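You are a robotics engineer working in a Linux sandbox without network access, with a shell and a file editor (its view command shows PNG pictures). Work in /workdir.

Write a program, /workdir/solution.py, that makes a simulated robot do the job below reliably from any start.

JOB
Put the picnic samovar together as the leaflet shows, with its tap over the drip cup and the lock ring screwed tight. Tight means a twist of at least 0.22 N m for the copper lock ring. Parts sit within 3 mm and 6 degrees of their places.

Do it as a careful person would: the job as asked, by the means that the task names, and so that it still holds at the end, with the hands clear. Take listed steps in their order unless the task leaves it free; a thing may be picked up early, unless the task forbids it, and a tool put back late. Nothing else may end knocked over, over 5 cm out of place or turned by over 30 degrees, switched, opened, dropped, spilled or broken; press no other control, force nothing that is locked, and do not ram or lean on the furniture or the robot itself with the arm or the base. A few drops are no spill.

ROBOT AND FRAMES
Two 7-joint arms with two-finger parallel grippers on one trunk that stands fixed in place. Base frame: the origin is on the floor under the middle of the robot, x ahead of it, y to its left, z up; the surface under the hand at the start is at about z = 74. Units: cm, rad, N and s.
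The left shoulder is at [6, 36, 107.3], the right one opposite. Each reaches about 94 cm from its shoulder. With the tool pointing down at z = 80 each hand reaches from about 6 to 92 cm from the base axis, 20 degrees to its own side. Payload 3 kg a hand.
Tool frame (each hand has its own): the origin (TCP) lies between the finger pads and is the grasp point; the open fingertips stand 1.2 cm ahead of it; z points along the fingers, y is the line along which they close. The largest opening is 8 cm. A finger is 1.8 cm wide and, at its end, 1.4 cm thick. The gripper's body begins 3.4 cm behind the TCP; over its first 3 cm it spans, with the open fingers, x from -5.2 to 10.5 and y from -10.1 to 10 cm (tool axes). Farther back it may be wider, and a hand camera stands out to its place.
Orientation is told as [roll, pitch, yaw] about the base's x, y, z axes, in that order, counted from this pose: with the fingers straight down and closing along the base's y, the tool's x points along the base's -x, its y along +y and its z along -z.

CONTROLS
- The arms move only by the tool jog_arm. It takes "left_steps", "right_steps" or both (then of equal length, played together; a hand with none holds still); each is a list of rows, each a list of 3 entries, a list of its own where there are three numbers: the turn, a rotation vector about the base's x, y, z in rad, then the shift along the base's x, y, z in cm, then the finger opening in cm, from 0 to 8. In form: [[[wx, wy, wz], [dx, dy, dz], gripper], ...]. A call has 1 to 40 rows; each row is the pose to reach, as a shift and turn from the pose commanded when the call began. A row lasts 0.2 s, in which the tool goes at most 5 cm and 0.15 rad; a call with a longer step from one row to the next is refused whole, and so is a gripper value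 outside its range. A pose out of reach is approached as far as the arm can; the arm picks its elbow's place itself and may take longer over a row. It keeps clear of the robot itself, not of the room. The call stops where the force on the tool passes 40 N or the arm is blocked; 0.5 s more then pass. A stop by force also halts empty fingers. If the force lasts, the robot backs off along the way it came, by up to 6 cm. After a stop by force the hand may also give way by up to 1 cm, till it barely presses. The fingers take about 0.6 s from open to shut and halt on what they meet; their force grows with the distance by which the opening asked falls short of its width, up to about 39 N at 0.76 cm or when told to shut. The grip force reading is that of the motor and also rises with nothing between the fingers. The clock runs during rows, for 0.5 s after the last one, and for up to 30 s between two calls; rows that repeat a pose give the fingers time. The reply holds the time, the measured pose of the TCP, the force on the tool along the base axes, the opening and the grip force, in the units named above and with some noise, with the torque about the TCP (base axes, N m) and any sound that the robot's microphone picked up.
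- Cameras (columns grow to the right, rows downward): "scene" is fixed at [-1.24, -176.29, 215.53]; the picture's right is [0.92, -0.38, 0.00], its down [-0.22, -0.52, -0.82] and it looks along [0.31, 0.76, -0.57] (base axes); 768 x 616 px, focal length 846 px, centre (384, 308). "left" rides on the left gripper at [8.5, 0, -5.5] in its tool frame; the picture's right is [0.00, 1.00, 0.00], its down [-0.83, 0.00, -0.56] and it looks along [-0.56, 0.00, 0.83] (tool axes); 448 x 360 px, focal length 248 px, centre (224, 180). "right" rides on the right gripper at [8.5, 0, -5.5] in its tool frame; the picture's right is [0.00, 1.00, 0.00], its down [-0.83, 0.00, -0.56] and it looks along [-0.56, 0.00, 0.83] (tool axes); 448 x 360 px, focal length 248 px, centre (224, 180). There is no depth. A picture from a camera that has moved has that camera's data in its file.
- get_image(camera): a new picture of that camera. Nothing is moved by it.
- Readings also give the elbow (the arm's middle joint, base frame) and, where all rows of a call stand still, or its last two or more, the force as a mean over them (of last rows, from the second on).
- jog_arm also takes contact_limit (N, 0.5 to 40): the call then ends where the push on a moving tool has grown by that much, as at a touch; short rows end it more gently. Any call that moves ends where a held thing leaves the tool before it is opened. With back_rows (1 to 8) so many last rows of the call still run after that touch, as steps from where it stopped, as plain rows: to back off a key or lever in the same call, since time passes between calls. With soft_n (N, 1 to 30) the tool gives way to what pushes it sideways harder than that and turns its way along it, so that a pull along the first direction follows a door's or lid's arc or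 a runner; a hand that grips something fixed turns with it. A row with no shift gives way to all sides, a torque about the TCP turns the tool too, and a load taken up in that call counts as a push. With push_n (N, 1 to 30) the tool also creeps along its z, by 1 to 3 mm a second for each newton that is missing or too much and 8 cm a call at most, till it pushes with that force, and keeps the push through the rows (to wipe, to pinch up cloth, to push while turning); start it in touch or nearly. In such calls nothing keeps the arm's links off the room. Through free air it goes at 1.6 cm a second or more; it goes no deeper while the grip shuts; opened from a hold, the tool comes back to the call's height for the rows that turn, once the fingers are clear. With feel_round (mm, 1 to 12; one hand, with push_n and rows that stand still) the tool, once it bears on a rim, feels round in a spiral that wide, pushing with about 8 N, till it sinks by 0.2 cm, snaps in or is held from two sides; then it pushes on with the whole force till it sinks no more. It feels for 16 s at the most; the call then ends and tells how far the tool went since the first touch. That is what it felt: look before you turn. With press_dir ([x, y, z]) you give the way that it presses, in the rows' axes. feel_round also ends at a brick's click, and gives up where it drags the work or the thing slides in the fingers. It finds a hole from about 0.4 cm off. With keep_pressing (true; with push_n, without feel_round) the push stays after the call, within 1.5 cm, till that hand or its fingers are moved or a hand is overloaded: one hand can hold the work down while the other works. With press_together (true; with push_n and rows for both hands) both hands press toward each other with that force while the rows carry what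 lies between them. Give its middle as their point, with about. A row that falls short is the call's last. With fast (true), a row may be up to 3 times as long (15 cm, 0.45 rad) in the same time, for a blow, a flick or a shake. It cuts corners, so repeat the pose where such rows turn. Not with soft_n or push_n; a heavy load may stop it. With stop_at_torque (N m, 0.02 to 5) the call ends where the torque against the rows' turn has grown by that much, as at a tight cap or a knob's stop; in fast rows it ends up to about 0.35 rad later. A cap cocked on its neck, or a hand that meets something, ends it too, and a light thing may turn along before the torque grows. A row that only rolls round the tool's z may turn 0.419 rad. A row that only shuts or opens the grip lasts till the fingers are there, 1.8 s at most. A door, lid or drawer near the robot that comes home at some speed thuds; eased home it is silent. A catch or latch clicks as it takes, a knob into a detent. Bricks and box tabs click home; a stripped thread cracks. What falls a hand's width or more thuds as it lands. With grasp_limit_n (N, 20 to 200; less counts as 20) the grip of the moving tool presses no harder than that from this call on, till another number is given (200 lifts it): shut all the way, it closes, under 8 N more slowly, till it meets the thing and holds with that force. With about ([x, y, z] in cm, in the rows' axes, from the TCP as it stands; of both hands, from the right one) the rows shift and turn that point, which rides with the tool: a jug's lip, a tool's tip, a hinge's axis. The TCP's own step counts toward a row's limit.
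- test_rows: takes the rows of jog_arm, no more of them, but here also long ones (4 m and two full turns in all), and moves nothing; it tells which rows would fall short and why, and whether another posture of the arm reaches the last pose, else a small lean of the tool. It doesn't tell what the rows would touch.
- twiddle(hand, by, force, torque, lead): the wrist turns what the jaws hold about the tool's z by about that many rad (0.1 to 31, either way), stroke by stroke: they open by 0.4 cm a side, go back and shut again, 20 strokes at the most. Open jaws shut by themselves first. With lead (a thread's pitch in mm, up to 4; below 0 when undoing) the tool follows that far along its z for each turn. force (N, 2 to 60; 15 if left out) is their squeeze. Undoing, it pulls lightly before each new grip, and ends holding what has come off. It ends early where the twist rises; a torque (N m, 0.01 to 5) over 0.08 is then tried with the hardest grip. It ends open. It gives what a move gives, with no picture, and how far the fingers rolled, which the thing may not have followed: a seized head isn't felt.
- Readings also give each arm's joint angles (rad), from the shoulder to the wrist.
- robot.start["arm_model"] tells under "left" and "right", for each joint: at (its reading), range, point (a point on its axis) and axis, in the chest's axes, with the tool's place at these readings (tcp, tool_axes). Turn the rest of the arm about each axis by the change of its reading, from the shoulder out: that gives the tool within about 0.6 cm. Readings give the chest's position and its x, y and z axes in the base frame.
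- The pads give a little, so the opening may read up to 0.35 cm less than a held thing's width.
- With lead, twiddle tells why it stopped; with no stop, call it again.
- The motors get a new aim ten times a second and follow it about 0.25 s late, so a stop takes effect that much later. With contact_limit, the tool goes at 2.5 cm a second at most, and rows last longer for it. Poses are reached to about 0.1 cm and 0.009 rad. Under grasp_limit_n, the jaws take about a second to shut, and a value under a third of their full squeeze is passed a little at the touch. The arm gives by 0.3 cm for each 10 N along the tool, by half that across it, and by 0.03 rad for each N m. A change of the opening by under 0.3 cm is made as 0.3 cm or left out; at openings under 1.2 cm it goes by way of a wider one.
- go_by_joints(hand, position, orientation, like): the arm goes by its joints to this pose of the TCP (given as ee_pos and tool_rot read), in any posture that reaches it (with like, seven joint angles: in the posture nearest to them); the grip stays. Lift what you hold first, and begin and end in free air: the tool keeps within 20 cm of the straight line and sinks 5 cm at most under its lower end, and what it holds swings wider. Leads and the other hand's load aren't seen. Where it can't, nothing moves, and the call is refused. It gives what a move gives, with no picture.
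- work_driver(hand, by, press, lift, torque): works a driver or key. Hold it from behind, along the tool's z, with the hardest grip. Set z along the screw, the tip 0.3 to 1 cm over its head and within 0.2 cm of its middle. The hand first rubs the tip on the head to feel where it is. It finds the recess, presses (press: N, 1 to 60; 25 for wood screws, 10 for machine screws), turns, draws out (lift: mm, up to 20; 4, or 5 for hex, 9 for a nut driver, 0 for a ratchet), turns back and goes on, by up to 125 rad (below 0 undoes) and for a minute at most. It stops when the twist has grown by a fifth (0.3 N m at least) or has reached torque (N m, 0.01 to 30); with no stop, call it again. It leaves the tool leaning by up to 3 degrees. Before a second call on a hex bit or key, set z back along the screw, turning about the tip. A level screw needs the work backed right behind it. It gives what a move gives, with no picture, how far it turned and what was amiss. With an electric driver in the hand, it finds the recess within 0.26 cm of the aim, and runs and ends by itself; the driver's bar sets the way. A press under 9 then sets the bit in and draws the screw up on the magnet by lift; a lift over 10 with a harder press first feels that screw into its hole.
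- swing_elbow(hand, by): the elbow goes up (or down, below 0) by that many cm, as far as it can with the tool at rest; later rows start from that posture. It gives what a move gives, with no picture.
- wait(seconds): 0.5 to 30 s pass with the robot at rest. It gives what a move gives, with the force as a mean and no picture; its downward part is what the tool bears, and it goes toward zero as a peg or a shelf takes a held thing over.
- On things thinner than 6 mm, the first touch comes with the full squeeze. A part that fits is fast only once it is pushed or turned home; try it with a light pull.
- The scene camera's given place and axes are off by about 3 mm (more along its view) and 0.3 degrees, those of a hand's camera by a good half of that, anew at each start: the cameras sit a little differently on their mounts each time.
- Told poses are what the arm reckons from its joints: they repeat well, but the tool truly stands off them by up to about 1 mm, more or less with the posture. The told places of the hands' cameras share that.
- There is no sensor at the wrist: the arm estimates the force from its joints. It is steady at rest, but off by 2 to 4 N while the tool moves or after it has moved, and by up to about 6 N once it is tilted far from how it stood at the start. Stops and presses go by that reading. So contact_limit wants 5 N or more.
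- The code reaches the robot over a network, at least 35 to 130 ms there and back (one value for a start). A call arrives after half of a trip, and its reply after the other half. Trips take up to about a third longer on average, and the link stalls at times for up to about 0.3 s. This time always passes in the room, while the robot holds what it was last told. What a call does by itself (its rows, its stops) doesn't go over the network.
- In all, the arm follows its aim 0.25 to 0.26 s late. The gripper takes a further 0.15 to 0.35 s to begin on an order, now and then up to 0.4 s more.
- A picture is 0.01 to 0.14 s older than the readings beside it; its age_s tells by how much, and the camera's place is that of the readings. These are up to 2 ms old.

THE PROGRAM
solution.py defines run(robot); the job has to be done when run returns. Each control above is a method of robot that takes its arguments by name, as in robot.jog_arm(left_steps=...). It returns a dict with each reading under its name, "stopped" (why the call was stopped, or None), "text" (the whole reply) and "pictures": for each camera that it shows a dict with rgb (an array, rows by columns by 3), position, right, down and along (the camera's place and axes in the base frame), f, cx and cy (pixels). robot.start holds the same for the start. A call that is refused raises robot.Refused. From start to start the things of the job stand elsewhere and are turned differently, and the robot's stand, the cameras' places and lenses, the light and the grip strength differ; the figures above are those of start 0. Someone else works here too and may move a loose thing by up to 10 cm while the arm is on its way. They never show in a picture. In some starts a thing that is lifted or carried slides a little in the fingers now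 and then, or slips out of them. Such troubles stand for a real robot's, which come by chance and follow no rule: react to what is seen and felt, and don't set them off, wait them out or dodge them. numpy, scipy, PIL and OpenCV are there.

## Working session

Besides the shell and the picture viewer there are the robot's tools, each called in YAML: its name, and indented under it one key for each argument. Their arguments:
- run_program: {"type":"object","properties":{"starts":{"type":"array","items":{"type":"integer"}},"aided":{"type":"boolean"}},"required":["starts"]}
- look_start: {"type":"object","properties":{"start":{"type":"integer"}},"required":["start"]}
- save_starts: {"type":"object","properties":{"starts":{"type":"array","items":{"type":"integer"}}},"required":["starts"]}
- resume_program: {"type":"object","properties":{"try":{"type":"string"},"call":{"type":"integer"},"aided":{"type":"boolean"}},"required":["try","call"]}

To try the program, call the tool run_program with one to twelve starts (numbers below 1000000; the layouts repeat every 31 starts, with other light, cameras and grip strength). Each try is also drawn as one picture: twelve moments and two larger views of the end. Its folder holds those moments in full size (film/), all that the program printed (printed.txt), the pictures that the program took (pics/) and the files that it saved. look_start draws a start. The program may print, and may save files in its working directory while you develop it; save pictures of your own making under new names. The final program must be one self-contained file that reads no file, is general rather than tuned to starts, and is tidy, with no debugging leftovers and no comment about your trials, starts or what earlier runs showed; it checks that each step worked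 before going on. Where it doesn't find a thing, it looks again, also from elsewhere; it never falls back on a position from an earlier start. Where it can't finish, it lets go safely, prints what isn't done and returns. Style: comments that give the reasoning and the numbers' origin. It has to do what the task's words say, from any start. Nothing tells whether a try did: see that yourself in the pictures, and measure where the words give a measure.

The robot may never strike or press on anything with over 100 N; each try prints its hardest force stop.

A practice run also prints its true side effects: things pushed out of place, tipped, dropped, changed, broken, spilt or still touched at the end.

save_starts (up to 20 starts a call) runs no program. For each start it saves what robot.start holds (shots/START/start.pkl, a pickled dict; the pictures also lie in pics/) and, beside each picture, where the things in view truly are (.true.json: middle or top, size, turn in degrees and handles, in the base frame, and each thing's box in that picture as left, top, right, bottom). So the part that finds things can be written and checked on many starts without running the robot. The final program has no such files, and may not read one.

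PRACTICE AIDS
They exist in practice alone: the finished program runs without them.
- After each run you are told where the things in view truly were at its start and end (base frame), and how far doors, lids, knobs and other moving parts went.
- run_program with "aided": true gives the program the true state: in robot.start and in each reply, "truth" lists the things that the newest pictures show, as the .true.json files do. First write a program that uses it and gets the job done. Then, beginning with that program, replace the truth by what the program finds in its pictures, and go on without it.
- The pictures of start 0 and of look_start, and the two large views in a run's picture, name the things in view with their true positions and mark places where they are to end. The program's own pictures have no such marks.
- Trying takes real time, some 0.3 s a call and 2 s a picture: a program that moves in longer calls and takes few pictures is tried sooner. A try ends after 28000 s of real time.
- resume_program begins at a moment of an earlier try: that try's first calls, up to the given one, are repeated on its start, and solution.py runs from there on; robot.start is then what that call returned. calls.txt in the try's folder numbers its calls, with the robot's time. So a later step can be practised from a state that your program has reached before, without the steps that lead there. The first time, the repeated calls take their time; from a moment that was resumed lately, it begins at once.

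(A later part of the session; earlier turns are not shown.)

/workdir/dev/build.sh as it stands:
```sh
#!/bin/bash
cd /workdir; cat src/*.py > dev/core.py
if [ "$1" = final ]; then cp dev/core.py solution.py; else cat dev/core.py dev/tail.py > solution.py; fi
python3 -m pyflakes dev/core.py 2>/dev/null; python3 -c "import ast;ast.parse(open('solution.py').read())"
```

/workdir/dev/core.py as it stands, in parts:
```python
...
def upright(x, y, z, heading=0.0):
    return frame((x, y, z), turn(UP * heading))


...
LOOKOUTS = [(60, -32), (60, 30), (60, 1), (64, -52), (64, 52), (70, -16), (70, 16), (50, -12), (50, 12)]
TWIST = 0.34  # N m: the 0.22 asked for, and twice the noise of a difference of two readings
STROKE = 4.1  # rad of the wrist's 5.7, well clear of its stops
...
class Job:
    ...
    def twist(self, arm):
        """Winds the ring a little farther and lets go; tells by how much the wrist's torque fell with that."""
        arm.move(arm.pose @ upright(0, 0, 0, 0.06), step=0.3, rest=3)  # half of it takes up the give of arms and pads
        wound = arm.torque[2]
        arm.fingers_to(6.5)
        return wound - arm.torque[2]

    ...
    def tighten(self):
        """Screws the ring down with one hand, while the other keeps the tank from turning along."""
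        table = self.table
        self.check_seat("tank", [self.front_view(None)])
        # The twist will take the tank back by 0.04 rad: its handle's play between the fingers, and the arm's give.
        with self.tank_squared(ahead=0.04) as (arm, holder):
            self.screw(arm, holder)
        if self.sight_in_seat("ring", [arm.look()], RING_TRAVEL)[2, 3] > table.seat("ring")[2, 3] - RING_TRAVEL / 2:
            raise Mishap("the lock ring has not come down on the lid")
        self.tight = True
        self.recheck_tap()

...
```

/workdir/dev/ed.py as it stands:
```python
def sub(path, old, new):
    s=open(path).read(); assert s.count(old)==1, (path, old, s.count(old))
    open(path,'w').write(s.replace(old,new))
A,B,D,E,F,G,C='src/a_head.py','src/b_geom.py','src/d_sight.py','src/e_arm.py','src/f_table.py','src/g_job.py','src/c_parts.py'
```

```bash
cd /workdir && sed -n 512,533p runs/050_start77/log.txt | cut -c1-230; echo; sed -n 385,450p runs/050_start81/log.txt | grep -v "fit \|search" | cut -c1-230
```

```text
[256   481]     fit key [55, 56] s0.15 sup 0.31 sh 0.85 n150 [66.69 -3.55 81.81] h-50.0 t0.6 d[-0.12  0.05  0.01] ERR [-0.11  0.05  0.01] h-49.0 tt0
[256   481]     fit key [55, 56] s0.15 sup 0.64 sh 0.83 n140 [66.82 -3.59 81.83] h-1.5 t0.4 d[0.02 0.01 0.03] ERR [0.02 0.01 0.03] h-0.5 tt0
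[256   481]     fit key [55, 56] s0.15 sup 0.60 sh 0.84 n141 [66.82 -3.59 81.83] h-0.9 t0.4 d[0.02 0.   0.03] ERR [0.02 0.01 0.03] h0.1 tt0
[256   481] CHECK_SEAT key off [0.02 0.01 0.  ] askew -1.8
[256   481] STAND_UP crown
[256   481] PLAN crown cost 0.4 right grasp [-1.05  0.    0.  ] w5.74 put [0.53 0.   0.  ] goal [75.31 -3.66 93.7 ] h90.2 t0.0
[257   487]   jog_ r 18  [76.82, -46.06, 83.93] [-0.002, 0.003, -1.052] F [-0.4, 0.5, 0.2] w 7.58 0.1  
[258   488]   jog_ r 2  [76.75, -46.21, 83.94] [0.004, -0.005, -1.049] F [0.1, 0.3, -0.4] w 7.58 0.1  
[259   488]   look 57 right
[259   488]     fit crown [57] s0.35 sup 0.66 sh 1.00 n309 [ 76.7  -46.17  74.67] h-0.0 t0.0 d[-0.07  0.    0.07] ERR [-0.    0.03  0.07] h0.0 tt0
[259   488] GRASP crown  
[260   491]   jog_ r 10 {'contact_limit': 8} [76.67, -46.2, 79.66] [-0.002, 0.001, -1.049] F [0.7, -1.1, 0.9] w 7.58 0.2  
[261   491]   look 58 right
[261   491]     fit crown [58] s0.1 sup 0.73 sh 1.00 n307 [ 76.71 -46.19  74.69] h-0.0 t0.0 d[ 0.02 -0.02  0.09] ERR [0.01 0.01 0.09] h0.0 tt0
[262   493]   jog_ r 6 {'contact_limit': 8} [76.72, -46.21, 77.2] [-0.002, 0.001, -1.049] F [1.9, 0.1, -0.4] w 7.58 0.1  
[263   493]   look 59 right
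[263   493]     fit crown [59] s0.1 sup 0.75 sh 1.00 n291 [ 76.71 -46.19  74.69] h0.0 t0.0 d[-0.    0.    0.09] ERR [0.01 0.01 0.09] h0.0 tt0
[263   493]     watch cover:0.84/0.4 crown:0.74/1.0
[264   494]   jog_ r 3  [76.68, -46.18, 77.2] [-0.007, 0.002, -1.042] F [0.8, -1.0, 0.1] w 5.75 37.9 stopped in row 1 (right hand): the force on the tool passed its limit at 40 N (the readings are from after the stop); the command
[265   496]   jog_ r 3  [76.68, -46.2, 78.72] [-0.007, 0.002, -1.042] F [1.2, -1.6, -2.1] w 5.75 38.0  ['stops so far: 1, the hardest at 40 N']
[265   496] WAY_OUT [0. 0. 0.]
[265   496] PUT right 

[177   286] GRASP ring  
[178   289]   jog_ l 10 {'contact_limit': 8} [63.12, 30.48, 77.79] [0.0, -0.103, 0.001] F [0.5, 0.2, -1.3] w 7.49 0.0  
[179   289]   look 45 left
[180   290]   jog_ l 5 {'contact_limit': 8} [63.1, 30.46, 76.04] [-0.002, -0.105, 0.001] F [0.1, 0.4, -1.6] w 7.49 0.1  
[181   290]   look 46 left
[181   290]     watch ring:0.79/1.0
[182   292]   jog_ l 3  [63.1, 30.43, 76.04] [0.009, -0.105, 0.0] F [1.0, 0.3, -1.9] w 5.51 31.4  
[183   294]   jog_ l 3  [63.07, 30.46, 77.54] [0.007, -0.105, 0.0] F [-0.2, 0.8, -1.4] w 5.51 31.0  
[183   294] WAY_OUT [0. 0. 0.]
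[183   294] PUT left 
[184   295]   jog_ l 1  [63.1, 30.46, 77.99] [0.009, -0.105, 0.0] F [0.7, 0.5, -2.9] w 5.51 31.2  
[185   298]   jog_ l 16  [75.14, -1.04, 99.92] [0.005, -0.096, -0.44] F [-0.9, 0.7, -3.7] w 5.51 30.7  
[186   299]   jog_ l 2  [75.13, -1.04, 100.03] [0.009, -0.107, -0.44] F [0.0, 0.5, -1.3] w 5.51 31.0  
[187   299]   look 47 left
[188   301]   jog_ l 4  [74.97, -0.86, 97.41] [0.011, -0.085, -0.438] F [-0.3, 1.3, -2.0] w 5.51 31.1  
[189   301]   look 48 left
[190   303]   jog_ l 2  [74.89, -0.73, 96.96] [0.017, -0.082, -0.449] F [0.9, 0.2, -2.1] w 5.51 31.0  
[191   305]   jog_ l 13 {'contact_limit': 6} [74.89, -0.88, 95.51] [0.016, -0.086, -0.441] F [2.2, -1.0, 0.5] w 5.47 29.8 stopped in row 9 (left hand): the force on the tool changed by as much as was asked; the commanded pose now 
[192   306]   jog_ l 7 {'contact_limit': 10} [74.91, -0.84, 95.4] [0.018, -0.084, -0.441] F [0.6, 0.3, -3.4] w 5.4 27.1 stopped in row 5 (left hand): the force on the tool changed by as much as was asked; the commanded pose now li
[193   308]   jog_ l 3  [74.9, -0.82, 97.03] [0.017, -0.085, -0.442] F [-0.2, -0.3, -3.0] w 5.4 27.4  
[194   308]   jog_ l 2  [74.99, -0.76, 97.45] [0.009, -0.082, -0.436] F [0.8, 1.3, -1.5] w 5.4 26.7  
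[195   308]   look 49 left
[196   313]   jog_ l 24  [74.8, -0.71, 97.0] [0.002, 0.091, -0.436] F [1.1, 0.5, -2.6] w 5.4 27.2  
[197   314]   jog_ l 22 {'contact_limit': 6} [74.59, -0.58, 96.66] [0.005, 0.103, -0.436] F [0.1, 2.5, -1.6] w 5.4 27.3  
[197   314] MISHAP in put the left arm was held up: out of reach
[197   314] FREE_HANDS
[197   314] PUT_BACK left
[198   315]   jog_ l 3  [73.69, -0.07, 98.13] [0.005, 0.101, -0.436] F [0.7, 0.7, -1.5] w 5.4 27.1  
[198   315] WAY_OUT [0. 0. 0.]
[199   319]   jog_ l 15  [63.09, 30.39, 78.79] [0.005, -0.1, -0.002] F [0.0, 0.4, -3.7] w 5.4 26.7  
[200   320]   jog_ l 2  [63.14, 30.44, 78.51] [0.007, -0.108, 0.0] F [0.3, 1.2, -2.0] w 5.4 27.0  
[201   321]   jog_ l 3  [63.04, 30.4, 77.29] [0.012, -0.106, 0.005] F [0.3, -0.2, -1.7] w 5.4 27.3  
[202   322]   jog_ l 9 {'contact_limit': 6} [63.05, 30.39, 76.75] [0.012, -0.105, 0.005] F [0.5, 0.0, 0.1] w 5.4 27.0 stopped in row 4 (left hand): the force on the tool changed by as much as was asked; the commanded pose now lies
[202   322] LET_GO left 
[203   324]   jog_ l 3  [63.04, 30.39, 76.75] [0.012, -0.105, 0.005] F [0.5, 0.0, 0.2] w 7.49 0.1  
[204   326]   jog_ l 6  [63.04, 30.4, 82.91] [0.012, -0.105, 0.005] F [0.5, 0.3, -1.9] w 7.49 0.1  
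[205   328]   jog_ l 8  [63.01, 30.45, 94.86] [0.012, -0.105, 0.005] F [1.4, 0.2, -1.2] w 7.49 0.1  
[206   329]   jog_ r 2  [46.05, -40.11, 105.03] [-0.002, 0.007, -0.005] F [0.9, 1.2, -1.1] w 7.52 0.1  
[206   329] TAKE_STOCK
[206   329] SURVEY
[207   330]   jog_ r 5  [59.96, -31.92, 104.01] [-0.003, 0.006, 0.002] F [0.2, 0.4, -0.2] w 8.02 0.0  
[208   331]   jog_ r 2  [60.03, -32.08, 103.99] [0.005, -0.005, 0.002] F [0.0, 1.0, -0.2] w 8.02 0.0  
[209   331]   look 50 right
[210   332]   jog_ l 3  [63.03, 30.43, 102.46] [0.012, -0.105, 0.005] F [0.3, 0.3, -2.7] w 7.49 0.1  
[211   334]   jog_ l 1  [60.04, 30.01, 104.04] [0.002, 0.0, 0.002] F [0.6, 1.4, -0.9] w 7.98 0.0  
[212   335]   jog_ l 2  [60.03, 30.01, 104.03] [0.002, 0.0, 0.002] F [0.7, 1.3, -1.0] w 7.98 0.0  
[213   335]   look 51 left
[214   336]   jog_ r 5  [45.99, -39.94, 104.96] [-0.005, -0.005, -0.005] F [0.4, 1.2, -0.4] w 8.02 0.0  
[215   337]   jog_ r 2  [45.97, -40.06, 105.05] [0.003, 0.007, 0.003] F [0.1, 0.8, 0.1] w 8.02 0.0  
[216   340]   jog_ l 8  [60.03, 1.08, 104.02] [-0.005, 0.0, -0.005] F [-0.7, 0.4, -0.4] w 7.98 0.0  
[217   342]   jog_ l 2  [59.93, 0.85, 104.0] [0.004, 0.0, -0.005] F [0.4, 1.4, -0.8] w 7.98 0.1  
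[218   342]   look 52 left
```

```bash
cd /workdir && awk '/TIGHTEN/,/INSPECT key/' runs/050_start75/log.txt | grep -v "fit \|search" | cut -c1-210 | head -70
```

```text
[192   325] TIGHTEN
[193   329]   jog_ l 14  [45.98, 39.97, 105.02] [0.0, -0.004, 0.0] F [0.1, -0.7, -2.3] w 7.45 0.0  
[194   330]   jog_ l 2  [45.98, 39.97, 105.01] [0.0, -0.004, 0.0] F [0.0, -0.6, -2.4] w 7.45 0.0  
[195   333]   jog_ r 11  [58.79, -3.65, 101.02] [-0.007, 0.003, -0.241] F [0.6, -0.5, -0.2] w 8.0 0.0  
[196   334]   jog_ r 2  [58.74, -3.76, 100.98] [0.004, 0.002, -0.241] F [0.2, -0.1, 0.4] w 8.0 0.0  
[197   334]   look 50 right
[197   334] CHECK_SEAT tank off [-0.05  0.02 -0.  ] askew -1.4
[197   334] HOLD_TANK right  
[198   340]   jog_ r 16  [67.92, -19.54, 94.98] [0.0, -1.105, 1.309] F [-1.2, -3.6, 1.3] w 8.0 0.0  
[199   342]   jog_ r 3  [68.06, -19.81, 91.54] [0.0, -1.105, 1.309] F [-1.1, -3.3, 1.1] w 8.0 0.0  
[200   342]   look 51 right
[201   343]   jog_ r 3  [68.79, -16.93, 90.17] [0.003, -1.096, 1.325] F [-1.1, -4.8, 1.7] w 8.0 0.1  
[202   345]   jog_ r 8 {'contact_limit': 8} [69.53, -14.23, 88.81] [0.003, -1.096, 1.325] F [-1.1, -3.8, 2.5] w 8.0 0.0  
[203   347]   jog_ r 3  [69.53, -14.25, 88.8] [0.003, -1.096, 1.325] F [-0.9, -4.3, 2.3] w 5.64 20.3  
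[204   349]   jog_ r 7  [69.9, -14.37, 88.83] [0.004, -1.101, 1.37] F [-2.0, -1.4, 1.7] w 5.66 20.3  
[205   351]   jog_ r 3  [69.92, -14.45, 88.87] [-0.014, -1.1, 1.388] F [-0.8, -3.3, 1.2] w 6.14 0.1  
[206   355]   jog_ l 14  [71.51, -6.76, 100.51] [0.002, 0.003, 0.742] F [0.6, 0.7, -1.0] w 7.45 0.1  
[207   357]   jog_ l 2  [71.42, -6.72, 100.4] [0.002, 0.003, 0.751] F [0.8, 1.2, -1.3] w 7.45 0.1  
[208   357]   look 52 left
[209   358]   jog_ l 4  [71.32, -6.95, 96.44] [-0.007, 0.0, 0.751] F [1.0, -0.3, -1.1] w 7.45 0.0  
[210   360]   jog_ l 5 {'contact_limit': 8} [71.39, -6.85, 94.49] [0.0, 0.003, 0.742] F [2.0, 0.3, -1.2] w 7.45 0.0  
[211   362]   jog_ l 3 {'grasp_limit_n': 20} [71.38, -6.91, 94.41] [0.004, -0.002, 0.742] F [2.3, -0.2, -1.3] w 5.45 19.8  
[212   366]   jog_ l 15 {'fast': True, 'stop_at_torque': 0.5} [71.44, -6.8, 94.31] [-0.002, 0.005, 2.929] F [1.5, 0.4, -2.5] w 5.42 18.0  
[213   368]   jog_ l 3  [71.3, -6.86, 94.34] [-0.003, 0.003, 2.931] F [1.6, 0.3, -1.2] w 7.5 0.1  
[214   375]   jog_ l 32  [71.37, -6.89, 94.35] [0.0, 0.0, 0.742] F [1.8, -0.3, -0.6] w 7.5 0.1  
[215   377]   jog_ l 3 {'grasp_limit_n': 20} [71.35, -6.88, 94.33] [0.002, 0.0, 0.74] F [1.7, -0.1, -0.7] w 5.55 19.5  
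[216   380]   jog_ l 15 {'fast': True, 'stop_at_torque': 0.5} [71.41, -6.87, 94.23] [-0.003, 0.003, 2.932] F [3.2, 0.2, 0.6] w 5.53 19.5  
[217   382]   jog_ l 3  [71.38, -6.89, 94.19] [-0.003, 0.003, 2.932] F [1.5, 0.5, 0.1] w 7.52 0.1  
[218   389]   jog_ l 32  [71.35, -6.93, 94.21] [0.002, -0.003, 0.749] F [1.6, -0.2, -1.1] w 7.52 0.1  
[219   391]   jog_ l 3 {'grasp_limit_n': 20} [71.37, -6.91, 94.2] [0.003, -0.003, 0.747] F [2.2, -0.9, -1.1] w 5.57 20.1  
[220   395]   jog_ l 15 {'fast': True, 'stop_at_torque': 0.5} [71.34, -6.85, 94.11] [0.0, 0.0, 2.927] F [3.6, -1.5, -0.1] w 5.57 20.0  
[221   396]   jog_ l 3  [71.26, -6.8, 94.08] [0.0, 0.0, 2.929] F [2.2, -1.1, 0.1] w 7.47 0.0  
[222   403]   jog_ l 32  [71.35, -6.94, 94.03] [-0.002, 0.001, 0.745] F [1.3, -0.8, -1.1] w 7.47 0.1  
[223   405]   jog_ l 3 {'grasp_limit_n': 20} [71.33, -6.89, 94.0] [-0.003, 0.003, 0.743] F [-0.4, 0.3, -1.2] w 5.57 19.5  
[224   409]   jog_ l 15 {'fast': True, 'stop_at_torque': 0.5} [71.42, -6.9, 93.85] [-0.002, -0.005, 2.927] F [0.9, 2.8, -1.4] w 5.57 19.4  
[225   410]   jog_ l 3  [71.44, -6.91, 93.97] [0.0, -0.005, 2.927] F [0.4, 2.0, -1.1] w 7.47 0.1  
[226   418]   jog_ l 32  [71.3, -6.89, 93.86] [0.0, 0.003, 0.751] F [1.6, -0.3, -1.2] w 7.47 0.0  
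[227   420]   jog_ l 3 {'grasp_limit_n': 20} [71.34, -6.9, 93.9] [0.0, 0.003, 0.751] F [2.7, -0.9, -1.2] w 5.53 20.0  
[228   422]   jog_ l 6 {'fast': True, 'stop_at_torque': 0.5} [71.35, -6.86, 93.85] [0.005, 0.0, -0.707] F [1.6, -0.4, -1.0] w 5.53 19.5  
[229   423]   jog_ l 3 {'grasp_limit_n': 20} [71.34, -6.85, 93.85] [0.005, 0.0, -0.705] F [1.6, -0.2, -1.2] w 5.53 20.1  
[230   432]   jog_ l 40 {'stop_at_torque': 0.25} [71.37, -6.87, 93.86] [0.0, 0.0, -1.957] F [2.3, -0.9, -2.3] w 5.4 18.2 stopped in row 34 (left hand): the torque grew by the amount asked; the commanded pose is
[231   434]   jog_ l 10  [71.44, -6.92, 93.86] [0.0, 0.0, -2.003] F [3.1, -1.5, -2.5] w 5.4 19.3  
[232   436]   jog_ l 3  [71.39, -6.91, 93.91] [0.0, 0.0, -2.018] F [2.0, -0.3, -2.0] w 6.5 0.0  
[232   436] TWIST 0.27
[233   437]   jog_ l 3 {'grasp_limit_n': 20} [71.4, -6.89, 93.94] [0.005, 0.0, -2.014] F [4.8, -0.8, -0.5] w 5.42 19.9  
[234   438]   jog_ l 36 {'stop_at_torque': 0.25} [71.45, -6.93, 93.94] [0.002, -0.002, -2.049] F [2.8, -0.6, -2.2] w 5.42 18.9 stopped in row 3 (left hand): the torque grew by the amount asked; the commanded po
[235   441]   jog_ l 10  [71.53, -6.91, 93.94] [0.002, 0.0, -2.096] F [5.2, -1.4, -1.4] w 5.42 19.3  
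[236   444]   jog_ l 3  [71.54, -6.91, 93.9] [0.0, 0.0, -2.088] F [1.5, 1.2, -1.5] w 6.52 0.0  
[236   444] TWIST 0.37
[237   445]   jog_ l 3 {'grasp_limit_n': 200} [71.53, -6.91, 93.9] [0.0, 0.0, -2.088] F [1.3, 1.0, -1.5] w 7.52 0.0  
[238   447]   jog_ l 6  [71.44, -6.93, 99.9] [0.0, 0.0, -2.105] F [0.2, 0.0, -1.0] w 7.52 0.1  
[239   449]   jog_ r 3  [69.65, -14.19, 88.86] [-0.012, -1.1, 1.387] F [-2.0, -3.7, 0.4] w 8.0 0.0  
[240   450]   jog_ r 4  [68.63, -19.43, 91.58] [-0.014, -1.1, 1.388] F [-1.3, -3.8, 1.4] w 8.0 0.0  
[241   451]   jog_ r 2  [68.61, -19.5, 95.4] [-0.012, -1.1, 1.386] F [-0.6, -2.7, 2.0] w 8.0 0.0  
[242   455]   jog_ r 15  [46.01, -40.01, 104.94] [0.007, 0.0, 0.002] F [0.5, -0.4, -0.1] w 8.0 0.0  
[243   456]   jog_ r 2  [46.01, -39.97, 105.06] [-0.004, 0.004, 0.003] F [0.3, -0.7, 0.1] w 8.0 0.0  
[244   461]   go_b r 0 {'position': [46.01, -39.97, 105.06], 'orientation': [0, 0, 0], 'like': [0, -0.4, 0, 2.55, 0, 1.0, 0]} [46.04, -39.99, 105.04] [0.002, 0.0, 0.001] F [0.8, -1.3, -0.3] w 8.0 0.1  
[245   461]   look 53 left
[245   461] INSPECT tank 
[246   465]   jog_ l 18  [45.96, 40.07, 105.02] [-0.002, -0.003, -0.007] F [1.0, 0.0, -2.1] w 7.52 0.1  
[247   466]   jog_ l 2  [46.07, 39.97, 105.0] [0.002, -0.002, 0.0] F [1.1, 1.0, -2.4] w 7.52 0.0  
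[248   469]   jog_ r 11  [58.91, -3.91, 101.05] [-0.004, 0.002, -0.239] F [0.4, -0.5, -0.8] w 8.0 0.0  
[249   470]   jog_ r 2  [58.98, -3.91, 101.03] [0.0, 0.002, -0.239] F [0.4, 0.0, -0.6] w 8.0 0.0  
[250   470]   look 54 right
[250   470] CHECK_SEAT tank off [-0.05  0.02 -0.  ] askew -2.9
[250   470] INSPECT key 
```

```bash
cd /workdir && cat dev/mkdrop.py; grep -h -o "stops so far: [0-9]*, the hardest at [0-9]* N" runs/0[2-5]*/log.txt | awk '{print $8}' | sort -n | uniq | tr '\n' ' '; for f in runs/0[2-5]*/log.txt; do grep -H "passed its limit" $f | cut -c1-150; done
```

```text
"mkdrop.py '{start: [parts]}' seed : appends the drop harness to solution.py"
import sys,pickle,numpy as np
cfg=eval(sys.argv[1]); rng=np.random.default_rng(int(sys.argv[2])); out={}
for k,parts in cfg.items():
    s=pickle.load(open(f'shots/{k}/start.pkl','rb')); key=tuple(list(s['left_ee_pos'])+list(s['right_ee_pos']))
    assert key not in out
    out[tuple(float(x) for x in key)]={p:round(float(rng.uniform(4,22)),1) for p in parts.split()} if isinstance(parts,str) else parts
open('solution.py','a').write(open('dev/drop.py').read().replace('@CONFIG@',repr(out)))
40 50 runs/028_start5/log.txt:[342   607]   jog_ l 3  [61.2, 16.04, 76.59] [-0.058, -0.094, -1.325] F [-2.2, 1.2, 3.1] w 5.55 35.2 stopped in row 2 (left ha
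runs/028_start5/log.txt:[342   607] MISHAP in grasp the left arm was held up: stopped in row 2 (left hand): the force on the tool passed its limit at 
runs/028_start5/log.txt:[342   607] MISHAP in shift the left arm was held up: stopped in row 2 (left hand): the force on the tool passed its limit at 
runs/028_start5/log.txt:[342   607] MISHAP in stand_up the left arm was held up: stopped in row 2 (left hand): the force on the tool passed its limit 
runs/037_start64/log.txt:[326   577]   jog_ l 40 {'stop_at_torque': 0.25} [74.86, 0.51, 94.23] [0.0, -0.001, -1.655] F [-3.6, 4.4, 7.4] w 5.47 20.4 st
runs/050_start77/log.txt:[264   494]   jog_ r 3  [76.68, -46.18, 77.2] [-0.007, 0.002, -1.042] F [0.8, -1.0, 0.1] w 5.75 37.9 stopped in row 1 (right 
```

```bash
cd /workdir && python - <<'E'
import sys; sys.path.append('/workdir/dev')
from ed import *
sub(G,"back by 0.04 rad: its handle's","back by 0.06 rad: its handle's")
sub(G,"ahead=0.04","ahead=0.06")
sub(G,"upright(0, 0, 0, 0.06), step=0.3","upright(0, 0, 0, 0.08), step=0.3")
sub(G,"TWIST = 0.34  # N m: the 0.22 asked for, and twice the noise of a difference of two readings","TWIST = 0.37  # N m: the 0.22 asked for, and 2.5 times the noise of a difference of two readings")
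E
sh dev/build.sh; cat dev/drop.py; python dev/mkdrop.py "{31:'cover grate', 32:'pot drawer', 33:'crown cup', 34:'cover lid', 35:'pot grate', 36:'crown ring', 37:{'cover':38,'drawer':20}, 38:{'pot':30,'grate':18}, 39:{'crown':38,'key':8}, 40:{'cover':45,'tank':20}, 41:{'pot':36,'ring':30}, 42:{'crown':45,'lid':36}}" 5
```

```text
# ======== forced drops (development only): the fingers open part way through a carry
_CONFIG = @CONFIG@
_DROP = {}
_get = _Robot.__getattr__
def _dropping(s, k):
    f = _get(s, k)
    if k != "jog_arm": return f
    def call(**kw):
        h = "left" if "left_steps" in kw else "right"; arm = _JOB[0].arms[h == "right"]; rows = kw[h + "_steps"]
        if arm.held not in _DROP or len(kw) > 1 or arm.opening > 0: return f(**kw)
        if _ST.get("src") is not arm.source: _ST["src"], _ST["went"] = arm.source, 0
        prev = np.zeros(3)
        for i, row in enumerate(rows):
            _ST["went"] += np.linalg.norm(row[1] - prev); prev = np.array(row[1])
            if _ST["went"] > _DROP[arm.held] and i < len(rows) - 1:
                rows = rows[:i + 2] + [rows[i + 1]] * 2; w = min(arm.width + 1.5, 8)
                r = f(**{h + "_steps": [[a, b, w if j >= i else c] for j, (a, b, c) in enumerate(rows)][:40]})
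                _log("FORCED DROP", arm.held, round(_ST["went"]), "z", round((arm.pose @ arm.grip)[2, 3] + rows[-1][1][2], 1)); print("forced drop", arm.held)
                del _DROP[arm.held]; arm.opening = w
                return {**r, "stopped": "the held thing left the tool"}
        return f(**kw)
    return call
_Robot.__getattr__ = _dropping
_run2 = run
def run(robot):
    key = min(_CONFIG, key=lambda k: np.linalg.norm(np.subtract(k, robot.start["left_ee_pos"] + robot.start["right_ee_pos"])))
    _DROP.update(_CONFIG[key]); _log("DROPS", _DROP); _run2(robot)
```

run_program:
  starts: [31,32,33,34,35,36,37,38,39,40,41,42]
  aided: true

```text
start 31: the program ran to its end; ended at 842 s after 463 calls; force stops 0; side effects: none; picture: runs/051_start31/film.png
truly, at the start (base frame, cm): samovar foot middle [72.1, 0.0, 77.0], turned -93.0 degrees; ash drawer middle [63.3, -31.0, 75.6], turned -87.0 degrees; samovar tank middle [77.9, 32.2, 82.5], turned -91.0 degrees; iron grate middle [73.6, 19.8, 76.0], turned -91.0 degrees; samovar ring lid middle [82.3, -40.5, 75.9], turned -87.0 degrees; tap key middle [64.6, 20.0, 77.2], turned -91.0 degrees; brass drip cup middle [64.2, 27.0, 75.9], turned -91.0 degrees; samovar crown middle [72.4, -43.0, 76.1], turned -87.0 degrees; blue china cover middle [63.9, -43.0, 76.1], turned -87.0 degrees; blue china pot middle [76.1, -28.6, 77.5], turned -87.0 degrees; copper lock ring middle [64.1, 35.5, 75.2], turned -91.0 degrees; china teapot tray middle [73.5, -35.0, 74.7], turned -87.0 degrees; samovar tank tray middle [74.7, 28.3, 74.9], turned -91.0 degrees
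truly, at the end (base frame, cm): samovar foot middle [70.7, 0.2, 77.0], turned -99.0 degrees; ash drawer middle [74.5, -2.5, 75.4], turned -99.0 degrees; samovar tank middle [72.2, -0.1, 87.1], turned -98.0 degrees; samovar ring lid middle [75.1, -0.6, 91.2], turned -65.0 degrees; tap key middle [66.6, 0.7, 84.4], turned -99.0 degrees; brass drip cup middle [64.1, 1.2, 75.7], turned -85.0 degrees; samovar crown middle [75.1, -0.6, 95.2], turned -5.0 degrees; blue china cover middle [75.1, -0.6, 102.6], turned -63.0 degrees; blue china pot middle [75.1, -0.4, 98.8], turned -98.0 degrees; copper lock ring middle [75.1, -0.6, 93.1], turned -122.0 degrees; china teapot tray middle [73.5, -35.0, 74.7], turned -87.0 degrees; samovar tank tray middle [74.7, 28.3, 74.9], turned -91.0 degrees
the drawer is not where it was; trying again
forced drop grate
the grate slipped out of the fingers; trying again
forced drop cover
the cover slipped out of the fingers; trying again
calls 463 time 842.1 pictures 111

start 32: the program ran to its end; ended at 820 s after 445 calls; force stops 0; side effects: none; picture: runs/051_start32/film.png
truly, at the start (base frame, cm): samovar foot middle [80.5, -6.1, 77.0], turned -109.0 degrees; ash drawer middle [64.3, -38.1, 75.6], turned -82.0 degrees; samovar tank middle [76.2, 23.5, 82.5], turned -89.0 degrees; iron grate middle [72.3, 10.9, 76.0], turned -89.0 degrees; samovar ring lid middle [84.0, -46.1, 75.9], turned -82.0 degrees; tap key middle [63.3, 10.8, 77.2], turned -89.0 degrees; brass drip cup middle [62.7, 17.8, 75.9], turned -89.0 degrees; samovar crown middle [74.3, -49.4, 76.1], turned -82.0 degrees; blue china cover middle [65.9, -50.0, 76.1], turned -82.0 degrees; blue china pot middle [76.9, -34.7, 77.5],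 turned -82.0 degrees; copper lock ring middle [62.3, 26.3, 75.2], turned -89.0 degrees; samovar tank tray middle [73.2, 19.4, 74.9], turned -89.0 degrees
truly, at the end (base frame, cm): samovar foot middle [69.7, -2.1, 77.0], turned -101.0 degrees; ash drawer middle [73.4, -5.0, 75.4], turned -101.0 degrees; samovar tank middle [71.1, -2.5, 87.1], turned -102.0 degrees; samovar ring lid middle [73.9, -3.1, 91.2], turned -63.0 degrees; tap key middle [65.6, -1.3, 84.4], turned -100.0 degrees; brass drip cup middle [63.3, -0.8, 75.7], turned -100.0 degrees; samovar crown middle [74.0, -3.0, 95.2], turned -3.0 degrees; blue china cover middle [74.0, -3.0, 102.6], turned -42.0 degrees; blue china pot middle [74.0, -2.8, 98.8], turned -101.0 degrees; copper lock ring middle [73.9, -3.0, 93.1], turned -108.0 degrees; samovar tank tray middle [73.2, 19.5, 74.9], turned -89.0 degrees; china teapot tray middle [74.8, -41.3, 74.7], turned -82.0 degrees
forced drop drawer
the drawer slipped out of the fingers; trying again
forced drop pot
the pot slipped out of the fingers; trying again
calls 445 time 820.0 pictures 105

start 33: the program ran to its end; ended at 1181 s after 748 calls; force stops 0; side effects: none; picture: runs/051_start33/film.png
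truly, at the start (base frame, cm): samovar foot middle [72.3, 0.3, 77.0], turned -91.0 degrees; ash drawer middle [65.6, -29.9, 75.6], turned -86.0 degrees; samovar tank middle [77.8, 32.0, 82.5], turned -82.0 degrees; iron grate middle [75.5, 19.0, 76.0], turned -82.0 degrees; samovar ring lid middle [84.9, -39.0, 75.9], turned -86.0 degrees; tap key middle [66.6, 17.8, 77.2], turned -82.0 degrees; brass drip cup middle [65.1, 24.6, 75.9], turned -82.0 degrees; samovar crown middle [75.0, -41.7, 76.1], turned -86.0 degrees; blue china cover middle [66.5, -41.9, 76.1], turned -86.0 degrees; blue china pot middle [78.4, -27.2, 77.5], turned -86.0 degrees; copper lock ring middle [63.6, 33.0, 75.2], turned -82.0 degrees; china teapot tray middle [75.9, -33.6, 74.7], turned -86.0 degrees; samovar tank tray middle [75.3, 27.6, 74.9], turned -82.0 degrees
truly, at the end (base frame, cm): samovar foot middle [70.6, 0.7, 77.0], turned -98.0 degrees; ash drawer middle [74.4, -2.0, 75.4], turned -98.0 degrees; samovar tank middle [72.0, 0.3, 87.1], turned -96.0 degrees; samovar ring lid middle [74.8, -0.1, 91.2], turned -57.0 degrees; tap key middle [66.4, 0.9, 84.4], turned -96.0 degrees; brass drip cup middle [64.0, 1.6, 75.7], turned 33.0 degrees; samovar crown middle [74.8, 0.0, 95.2], turned -54.0 degrees; blue china cover middle [74.8, 0.0, 102.6], turned -59.0 degrees; blue china pot middle [74.8, 0.2, 98.8], turned -97.0 degrees; copper lock ring middle [74.8, 0.0, 93.1], turned -108.0 degrees; china teapot tray middle [75.9, -33.6, 74.7], turned -86.0 degrees; samovar tank tray middle [75.3, 27.6, 74.9], turned -82.0 degrees
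the cup slipped out of the fingers; trying again
forced drop cup
the cup slipped out of the fingers; trying again
the grate is not where it was; trying again
forced drop crown
the crown slipped out of the fingers; trying again
the pot slipped out of the fingers; trying again
calls 748 time 1181.2 pictures 155

start 34: the program ran to its end; ended at 897 s after 506 calls; force stops 0; side effects: none; picture: runs/051_start34/film.png
truly, at the start (base frame, cm): samovar foot middle [79.9, 2.2, 77.0], turned -108.0 degrees; ash drawer middle [64.5, -28.9, 75.6], turned -91.0 degrees; samovar tank middle [76.3, 31.7, 82.5], turned -88.0 degrees; iron grate middle [72.8, 19.0, 76.0], turned -88.0 degrees; samovar ring lid middle [82.9, -39.7, 75.9], turned -91.0 degrees; tap key middle [63.8, 18.7, 77.2], turned -88.0 degrees; brass drip cup middle [63.0, 25.6, 75.9], turned -88.0 degrees; samovar crown middle [72.9, -41.6, 76.1], turned -91.0 degrees; blue china cover middle [64.4, -41.0, 76.1], turned -91.0 degrees; blue china pot middle [77.5, -27.4, 77.5], turned -91.0 degrees; copper lock ring middle [62.3, 34.1, 75.2], turned -88.0 degrees; samovar tank tray middle [73.4, 27.6, 74.9], turned -88.0 degrees; china teapot tray middle [74.5, -33.6, 74.7], turned -91.0 degrees
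truly, at the end (base frame, cm): samovar foot middle [72.4, 1.6, 77.0], turned -100.0 degrees; ash drawer middle [76.1, -1.3, 75.4], turned -101.0 degrees; samovar tank middle [73.8, 1.3, 87.1], turned -102.0 degrees; samovar ring lid middle [76.6, 0.7, 91.2], turned -29.0 degrees; tap key middle [68.3, 2.5, 84.4], turned -102.0 degrees; brass drip cup middle [65.8, 2.7, 75.7], turned -81.0 degrees; samovar crown middle [76.7, 0.8, 95.2], turned 3.0 degrees; blue china cover middle [76.6, 0.8, 102.6], turned -56.0 degrees; blue china pot middle [76.7, 1.0, 98.8], turned -101.0 degrees; copper lock ring middle [76.6, 0.7, 93.1], turned -119.0 degrees; samovar tank tray middle [73.4, 27.6, 74.9], turned -88.0 degrees; china teapot tray middle [74.5, -33.6, 74.7], turned -91.0 degrees
forced drop lid
the lid slipped out of the fingers; trying again
the ring slipped out of the fingers; trying again
the cover is not where it was; trying again
forced drop cover
the cover slipped out of the fingers; trying again
calls 506 time 897.2 pictures 122

start 35: the program ran to its end; ended at 803 s after 454 calls; force stops 0; side effects: none; picture: runs/051_start35/film.png
truly, at the start (base frame, cm): samovar foot middle [69.7, -4.3, 77.0], turned -91.0 degrees; ash drawer middle [64.5, -28.5, 75.6], turned -92.0 degrees; samovar tank middle [76.7, 32.5, 82.5], turned -92.0 degrees; iron grate middle [72.1, 20.2, 76.0], turned -92.0 degrees; samovar ring lid middle [82.7, -39.6, 75.9], turned -92.0 degrees; tap key middle [63.1, 20.5, 77.2], turned -92.0 degrees; brass drip cup middle [62.9, 27.5, 75.9], turned -92.0 degrees; samovar crown middle [72.6, -41.3, 76.1], turned -92.0 degrees; blue china cover middle [64.1, -40.6, 76.1], turned -92.0 degrees;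 blue china pot middle [77.5, -27.2, 77.5], turned -92.0 degrees; copper lock ring middle [63.0, 36.0, 75.2], turned -92.0 degrees; samovar tank tray middle [73.5, 28.6, 74.9], turned -92.0 degrees; china teapot tray middle [74.3, -33.4, 74.7], turned -92.0 degrees
truly, at the end (base frame, cm): samovar foot middle [69.5, -1.0, 77.0], turned -97.0 degrees; ash drawer middle [73.3, -3.6, 75.4], turned -97.0 degrees; samovar tank middle [70.9, -1.2, 87.1], turned -97.0 degrees; samovar ring lid middle [73.8, -1.6, 91.2], turned -54.0 degrees; tap key middle [65.4, -0.5, 84.4], turned -97.0 degrees; brass drip cup middle [62.9, -0.1, 75.7], turned -175.0 degrees; samovar crown middle [73.7, -1.7, 95.2], turned -8.0 degrees; blue china cover middle [73.6, -1.7, 102.6], turned -69.0 degrees; blue china pot middle [73.7, -1.5, 98.8], turned -96.0 degrees; copper lock ring middle [73.8, -1.6, 93.1], turned -122.0 degrees; china teapot tray middle [74.3, -33.4, 74.7], turned -92.0 degrees
forced drop grate
the grate slipped out of the fingers; trying again
forced drop pot
the pot slipped out of the fingers; trying again
calls 454 time 802.5 pictures 106

start 36: the program ran to its end; ended at 691 s after 395 calls; force stops 0; side effects: none; picture: runs/051_start36/film.png
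truly, at the start (base frame, cm): samovar foot middle [71.1, -1.8, 77.0], turned -97.0 degrees; ash drawer middle [64.2, -28.2, 75.6], turned -96.0 degrees; samovar tank middle [77.4, 31.0, 82.5], turned -93.0 degrees; iron grate middle [72.6, 18.7, 76.0], turned -93.0 degrees; samovar ring lid middle [81.5, -40.7, 75.9], turned -96.0 degrees; tap key middle [63.6, 19.2, 77.2], turned -93.0 degrees; brass drip cup middle [63.5, 26.3, 75.9], turned -93.0 degrees; samovar crown middle [71.3, -41.6, 76.1], turned -96.0 degrees; blue china cover middle [62.9, -40.2, 76.1], turned -96.0 degrees; blue china pot middle [77.3, -28.0, 77.5], turned -96.0 degrees; copper lock ring middle [63.7, 34.8, 75.2], turned -93.0 degrees; china teapot tray middle [73.7, -33.8, 74.7], turned -96.0 degrees; samovar tank tray middle [74.1, 27.2, 74.9], turned -93.0 degrees
truly, at the end (base frame, cm): samovar foot middle [71.1, -1.8, 77.0], turned -97.0 degrees; ash drawer middle [74.9, -4.4, 75.4], turned -97.0 degrees; samovar tank middle [72.3, -2.0, 87.1], turned -95.0 degrees; samovar ring lid middle [75.2, -2.3, 91.2], turned -53.0 degrees; tap key middle [66.7, -1.5, 84.4], turned -97.0 degrees; brass drip cup middle [64.4, -1.0, 75.7], turned -175.0 degrees; samovar crown middle [75.1, -2.2, 95.2], turned -44.0 degrees; blue china cover middle [75.0, -2.3, 102.6], turned -73.0 degrees; blue china pot middle [75.1, -2.1, 98.8], turned -96.0 degrees; copper lock ring middle [75.2, -2.3, 93.1], turned -113.0 degrees; china teapot tray middle [73.7, -33.8, 74.7], turned -96.0 degrees; samovar tank tray middle [74.1, 27.2, 74.9], turned -93.0 degrees
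forced drop ring
the ring slipped out of the fingers; trying again
forced drop crown
the crown slipped out of the fingers; trying again
calls 395 time 690.9 pictures 97

start 37: the program ran to its end; ended at 747 s after 411 calls; force stops 0; side effects: none; picture: runs/051_start37/film.png
truly, at the start (base frame, cm): samovar foot middle [77.3, -12.2, 77.0], turned -74.0 degrees; ash drawer middle [69.5, -34.6, 75.6], turned -95.0 degrees; samovar tank middle [81.5, 28.2, 82.5], turned -88.0 degrees; iron grate middle [77.9, 15.5, 76.0], turned -88.0 degrees; samovar ring lid middle [87.1, -46.6, 75.9], turned -95.0 degrees; tap key middle [68.9, 15.1, 77.2], turned -88.0 degrees; brass drip cup middle [68.2, 22.1, 75.9], turned -88.0 degrees; samovar crown middle [76.9, -47.8, 76.1], turned -95.0 degrees; blue china cover middle [68.5, -46.6, 76.1], turned -95.0 degrees; blue china pot middle [82.6, -34.0, 77.5], turned -95.0 degrees; copper lock ring middle [67.5, 30.6, 75.2], turned -88.0 degrees; samovar tank tray middle [78.6, 24.0, 74.9], turned -88.0 degrees
truly, at the end (base frame, cm): samovar foot middle [71.1, -2.8, 77.0], turned -81.0 degrees; ash drawer middle [75.5, -4.3, 75.4], turned -81.0 degrees; samovar tank middle [72.3, -2.6, 87.1], turned -82.0 degrees; samovar ring lid middle [75.2, -2.1, 91.2], turned -60.0 degrees; tap key middle [66.7, -3.3, 84.4], turned -81.0 degrees; brass drip cup middle [64.5, -3.9, 75.7], turned -94.0 degrees; samovar crown middle [75.2, -2.1, 95.2], turned -11.0 degrees; blue china cover middle [75.2, -2.1, 102.6], turned -92.0 degrees; blue china pot middle [75.2, -1.9, 98.8], turned -81.0 degrees; copper lock ring middle [75.2, -2.2, 93.1], turned -116.0 degrees
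forced drop drawer
the drawer slipped out of the fingers; trying again
forced drop cover
the cover slipped out of the fingers; trying again
calls 411 time 746.9 pictures 99

start 38: the program ran to its end; ended at 981 s after 548 calls; force stops 0; side effects: none; picture: runs/051_start38/film.png
truly, at the start (base frame, cm): samovar foot middle [80.9, 8.4, 77.0], turned -86.0 degrees; ash drawer middle [67.5, -26.4, 75.6], turned -89.0 degrees; samovar tank middle [81.7, 36.0, 82.5], turned -95.0 degrees; iron grate middle [76.5, 24.0, 76.0], turned -95.0 degrees; samovar ring lid middle [86.1, -36.7, 75.9], turned -89.0 degrees; tap key middle [67.6, 24.8, 77.2], turned -95.0 degrees; brass drip cup middle [67.7, 31.8, 75.9], turned -95.0 degrees; samovar crown middle [76.1, -38.8, 76.1], turned -89.0 degrees; blue china cover middle [67.6, -38.4, 76.1], turned -89.0 degrees; blue china pot middle [80.4, -24.5, 77.5], turned -89.0 degrees; copper lock ring middle [68.2, 40.3, 75.2], turned -95.0 degrees; samovar tank tray middle [78.3, 32.3, 74.9], turned -95.0 degrees
truly, at the end (base frame, cm): samovar foot middle [70.5, 4.2, 77.0], turned -93.0 degrees; ash drawer middle [74.6, 1.7, 75.4], turned -93.0 degrees; samovar tank middle [72.0, 4.1, 87.1], turned -92.0 degrees; samovar ring lid middle [75.0, 3.9, 91.2], turned -51.0 degrees; tap key middle [66.4, 4.2, 84.4], turned -93.0 degrees; brass drip cup middle [63.7, 4.5, 75.7], turned -163.0 degrees; samovar crown middle [74.9, 3.9, 95.2], turned 3.0 degrees; blue china cover middle [74.8, 3.9, 102.6], turned -62.0 degrees; blue china pot middle [74.8, 4.1, 98.8], turned -92.0 degrees; copper lock ring middle [74.9, 3.9, 93.1], turned -120.0 degrees; china teapot tray middle [77.5,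 -30.8, 74.7], turned -89.0 degrees
forced drop grate
the grate slipped out of the fingers; trying again
the tank slipped out of the fingers; trying again
forced drop pot
the pot slipped out of the fingers; trying again
calls 548 time 980.8 pictures 129

start 39: the program ran to its end; ended at 1201 s after 807 calls; force stops 0; side effects: none; picture: runs/051_start39/film.png
truly, at the start (base frame, cm): samovar foot middle [68.7, 3.7, 77.0], turned -77.0 degrees; ash drawer middle [66.7, -22.4, 75.6], turned -93.0 degrees; samovar tank middle [77.5, 42.3, 82.5], turned -95.0 degrees; iron grate middle [72.4, 30.2, 76.0], turned -95.0 degrees; samovar ring lid middle [84.6, -34.0, 75.9], turned -93.0 degrees; tap key middle [63.4, 30.9, 77.2], turned -95.0 degrees; brass drip cup middle [63.5, 37.9, 75.9], turned -95.0 degrees; samovar crown middle [74.5, -35.4, 76.1], turned -93.0 degrees; blue china cover middle [66.0, -34.4, 76.1], turned -93.0 degrees; blue china pot middle [79.8, -21.5, 77.5], turned -93.0 degrees; copper lock ring middle [63.9, 46.4, 75.2], turned -95.0 degrees; china teapot tray middle [76.4, -27.5, 74.7], turned -93.0 degrees; samovar tank tray middle [74.1, 38.5, 74.9], turned -95.0 degrees
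truly, at the end (base frame, cm): samovar foot middle [68.6, 5.0, 77.0], turned -89.0 degrees; ash drawer middle [73.0, 2.9, 75.4], turned -89.0 degrees; samovar tank middle [70.1, 5.0, 87.1], turned -89.0 degrees; samovar ring lid middle [73.1, 5.2, 91.2], turned -46.0 degrees; tap key middle [64.5, 4.9, 84.4], turned -88.0 degrees; brass drip cup middle [62.0, 4.7, 75.7], turned -153.0 degrees; samovar crown middle [73.0, 5.2, 95.2], turned -114.0 degrees; blue china cover middle [73.0, 5.2, 102.6], turned -62.0 degrees; blue china pot middle [73.0, 5.4, 98.8], turned -88.0 degrees; copper lock ring middle [73.0, 5.1, 93.1], turned -145.0 degrees; china teapot tray middle [76.4, -27.5, 74.7], turned -93.0 degrees
forced drop key
the key slipped out of the fingers; trying again
the key can't be got at; trying again
forced drop crown
the crown slipped out of the fingers; trying again
calls 807 time 1200.6 pictures 157

start 40: the program ran to its end; ended at 847 s after 424 calls; force stops 0; side effects: none; picture: runs/051_start40/film.png
truly, at the start (base frame, cm): samovar foot middle [74.4, 1.3, 77.0], turned -106.0 degrees; ash drawer middle [63.9, -30.5, 75.6], turned -95.0 degrees; samovar tank middle [76.9, 32.2, 82.5], turned -84.0 degrees; iron grate middle [74.1, 19.3, 76.0], turned -84.0 degrees; samovar ring lid middle [81.3, -42.8, 75.9], turned -95.0 degrees; tap key middle [65.1, 18.4, 77.2], turned -84.0 degrees; brass drip cup middle [63.9, 25.3, 75.9], turned -84.0 degrees; samovar crown middle [71.2, -43.8, 76.1], turned -95.0 degrees; blue china cover middle [62.8, -42.5, 76.1], turned -95.0 degrees; blue china pot middle [77.0, -30.1, 77.5], turned -95.0 degrees; copper lock ring middle [62.8, 33.8, 75.2], turned -84.0 degrees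; samovar tank tray middle [74.2, 27.9, 74.9], turned -84.0 degrees; china teapot tray middle [73.4, -36.0, 74.7], turned -95.0 degrees
truly, at the end (base frame, cm): samovar foot middle [71.5, 1.9, 77.0], turned -106.0 degrees; ash drawer middle [74.9, -1.5, 75.4], turned -107.0 degrees; samovar tank middle [87.3, 3.4, 82.2], turned -148.0 degrees; iron grate middle [75.6, 0.7, 80.0], turned -131.0 degrees; samovar ring lid middle [81.3, -42.8, 75.9], turned -95.0 degrees; tap key middle [65.1, 18.4, 77.2], turned -84.0 degrees; brass drip cup middle [65.1, 3.7, 75.7], turned -85.0 degrees; samovar crown middle [71.2, -43.8, 76.1], turned -95.0 degrees; blue china cover middle [62.8, -42.5, 76.1], turned -95.0 degrees; blue china pot middle [77.0, -30.1, 77.5], turned -95.0 degrees; copper lock ring middle [62.8, 33.8, 75.2], turned -84.0 degrees; china teapot tray middle [73.4, -36.0, 74.7], turned -95.0 degrees; samovar tank tray middle [74.2, 27.9, 74.9], turned -84.0 degrees
forced drop tank
the tank slipped out of the fingers; trying again
neither hand can take the tank where it lies; trying again
neither hand can take the tank where it lies; trying again
neither hand can take the tank where it lies; trying again
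neither hand can take the tank where it lies; trying again
neither hand can take the tank where it lies; trying again
Not done: placing the tank, placing the key, placing the lid, placing the ring, tightening the lock ring, placing the crown, placing the pot, placing the cover (neither hand can take the tank where it lies)
calls 424 time 847.4 pictures 83

start 41: the program ran to its end; ended at 1180 s after 1717 calls; force stops 0; side effects: none; picture: runs/051_start41/film.png
truly, at the start (base frame, cm): samovar foot middle [76.3, 1.7, 77.0], turned -60.0 degrees; ash drawer middle [69.1, -24.3, 75.6], turned -83.0 degrees; samovar tank middle [83.0, 36.0, 82.5], turned -97.0 degrees; iron grate middle [77.3, 24.1, 76.0], turned -97.0 degrees; samovar ring lid middle [88.7, -32.6, 75.9], turned -83.0 degrees; tap key middle [68.4, 25.3, 77.2], turned -97.0 degrees; brass drip cup middle [68.8, 32.3, 75.9], turned -97.0 degrees; samovar crown middle [79.0, -35.8, 76.1], turned -83.0 degrees; blue china cover middle [70.5, -36.3, 76.1], turned -83.0 degrees; blue china pot middle [81.8, -21.1, 77.5], turned -83.0 degrees; copper lock ring middle [69.6, 40.8, 75.2], turned -97.0 degrees; china teapot tray middle [79.6, -27.7, 74.7], turned -83.0 degrees
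truly, at the end (base frame, cm): samovar foot middle [71.3, 3.3, 77.0], turned -88.0 degrees; ash drawer middle [75.7, 1.3, 75.4], turned -89.0 degrees; samovar tank middle [72.8, 3.4, 87.1], turned -89.0 degrees; samovar ring lid middle [75.8, 3.4, 91.2], turned -56.0 degrees; tap key middle [67.2, 3.3, 84.4], turned -88.0 degrees; brass drip cup middle [64.6, 3.0, 75.7], turned -156.0 degrees; samovar crown middle [79.0, -35.8, 76.1], turned -83.0 degrees; blue china cover middle [70.5, -36.3, 76.1], turned -83.0 degrees; blue china pot middle [81.8, -21.1, 77.5], turned -83.0 degrees; copper lock ring middle [75.7, 3.4, 93.1], turned -83.0 degrees
forced drop ring
the ring slipped out of the fingers; trying again
the key is not to be seen in its seat; trying again
the key is not to be seen in its seat; trying again
the key is not where it was; trying again
aside(name, goal, self.arms))
                ~~~~~~~~~~~^^^^^^^^^^^^^^^^^^^^^^^
  File "solution.py", line 2191, in g
    if show: _log(name.upper(), show(a, r))
                                ~~~~^^^^^^
  File "solution.py", line 2213, in <lambda>
    _wrap(Table, "aside", lambda a, r: r[0] + _p(r[1]))
                                              ~~^^^^^^
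  File "solution.py", line 2142, in _p
    def _p(pose): return f"{pose[:3,3]} h{np.degrees(heading_of(pose)):.1f} t{np.degrees(tilt_of(pose)):.1f}"
                            ~~~~^^^^^^
TypeError: 'NoneType' object is not subscriptable

Not done: placing the key, placing the crown, placing the pot, placing the cover ('NoneType' object is not subscriptable)
calls 1717 time 1179.4 pictures 121

start 42: the program ran to its end; ended at 956 s after 635 calls; force stops 0; side effects: none; picture: runs/051_start42/film.png
truly, at the start (base frame, cm): samovar foot middle [69.6, -5.1, 77.0], turned -115.0 degrees; ash drawer middle [63.1, -27.9, 75.6], turned -86.0 degrees; samovar tank middle [77.7, 29.1, 82.5], turned -91.0 degrees; iron grate middle [73.3, 16.7, 76.0], turned -91.0 degrees; samovar ring lid middle [82.2, -37.2, 75.9], turned -86.0 degrees; tap key middle [64.3, 16.9, 77.2], turned -91.0 degrees; brass drip cup middle [64.0, 24.0, 75.9], turned -91.0 degrees; samovar crown middle [72.4, -39.9, 76.1], turned -86.0 degrees; blue china cover middle [63.9, -39.9, 76.1], turned -86.0 degrees; blue china pot middle [76.0, -25.4, 77.5], turned -86.0 degrees; copper lock ring middle [63.9, 32.5, 75.2], turned -91.0 degrees; samovar tank tray middle [74.5, 25.2, 74.9], turned -91.0 degrees; china teapot tray middle [73.4, -31.8, 74.7], turned -86.0 degrees
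truly, at the end (base frame, cm): samovar foot middle [69.3, 1.5, 77.0], turned -101.0 degrees; ash drawer middle [73.0, -1.5, 75.4], turned -102.0 degrees; samovar tank middle [70.7, 1.1, 87.1], turned -100.0 degrees; samovar ring lid middle [73.6, 0.6, 91.2], turned -45.0 degrees; tap key middle [65.2, 2.1, 84.4], turned -101.0 degrees; brass drip cup middle [62.8, 2.8, 75.7], turned -87.0 degrees; samovar crown middle [73.6, 0.6, 95.2], turned 8.0 degrees; blue china cover middle [73.7, 0.7, 102.6], turned -49.0 degrees; blue china pot middle [73.7, 0.8, 98.8], turned -101.0 degrees; copper lock ring middle [73.6, 0.6, 93.1], turned -123.0 degrees; china teapot tray middle [73.4, -31.8, 74.7], turned -86.0 degrees; samovar tank tray middle [74.5, 25.2, 74.9], turned -91.0 degrees
forced drop lid
the lid slipped out of the fingers; trying again
forced drop crown
the crown slipped out of the fingers; trying again
the pot slipped out of the fingers; trying again
calls 635 time 955.7 pictures 130
```

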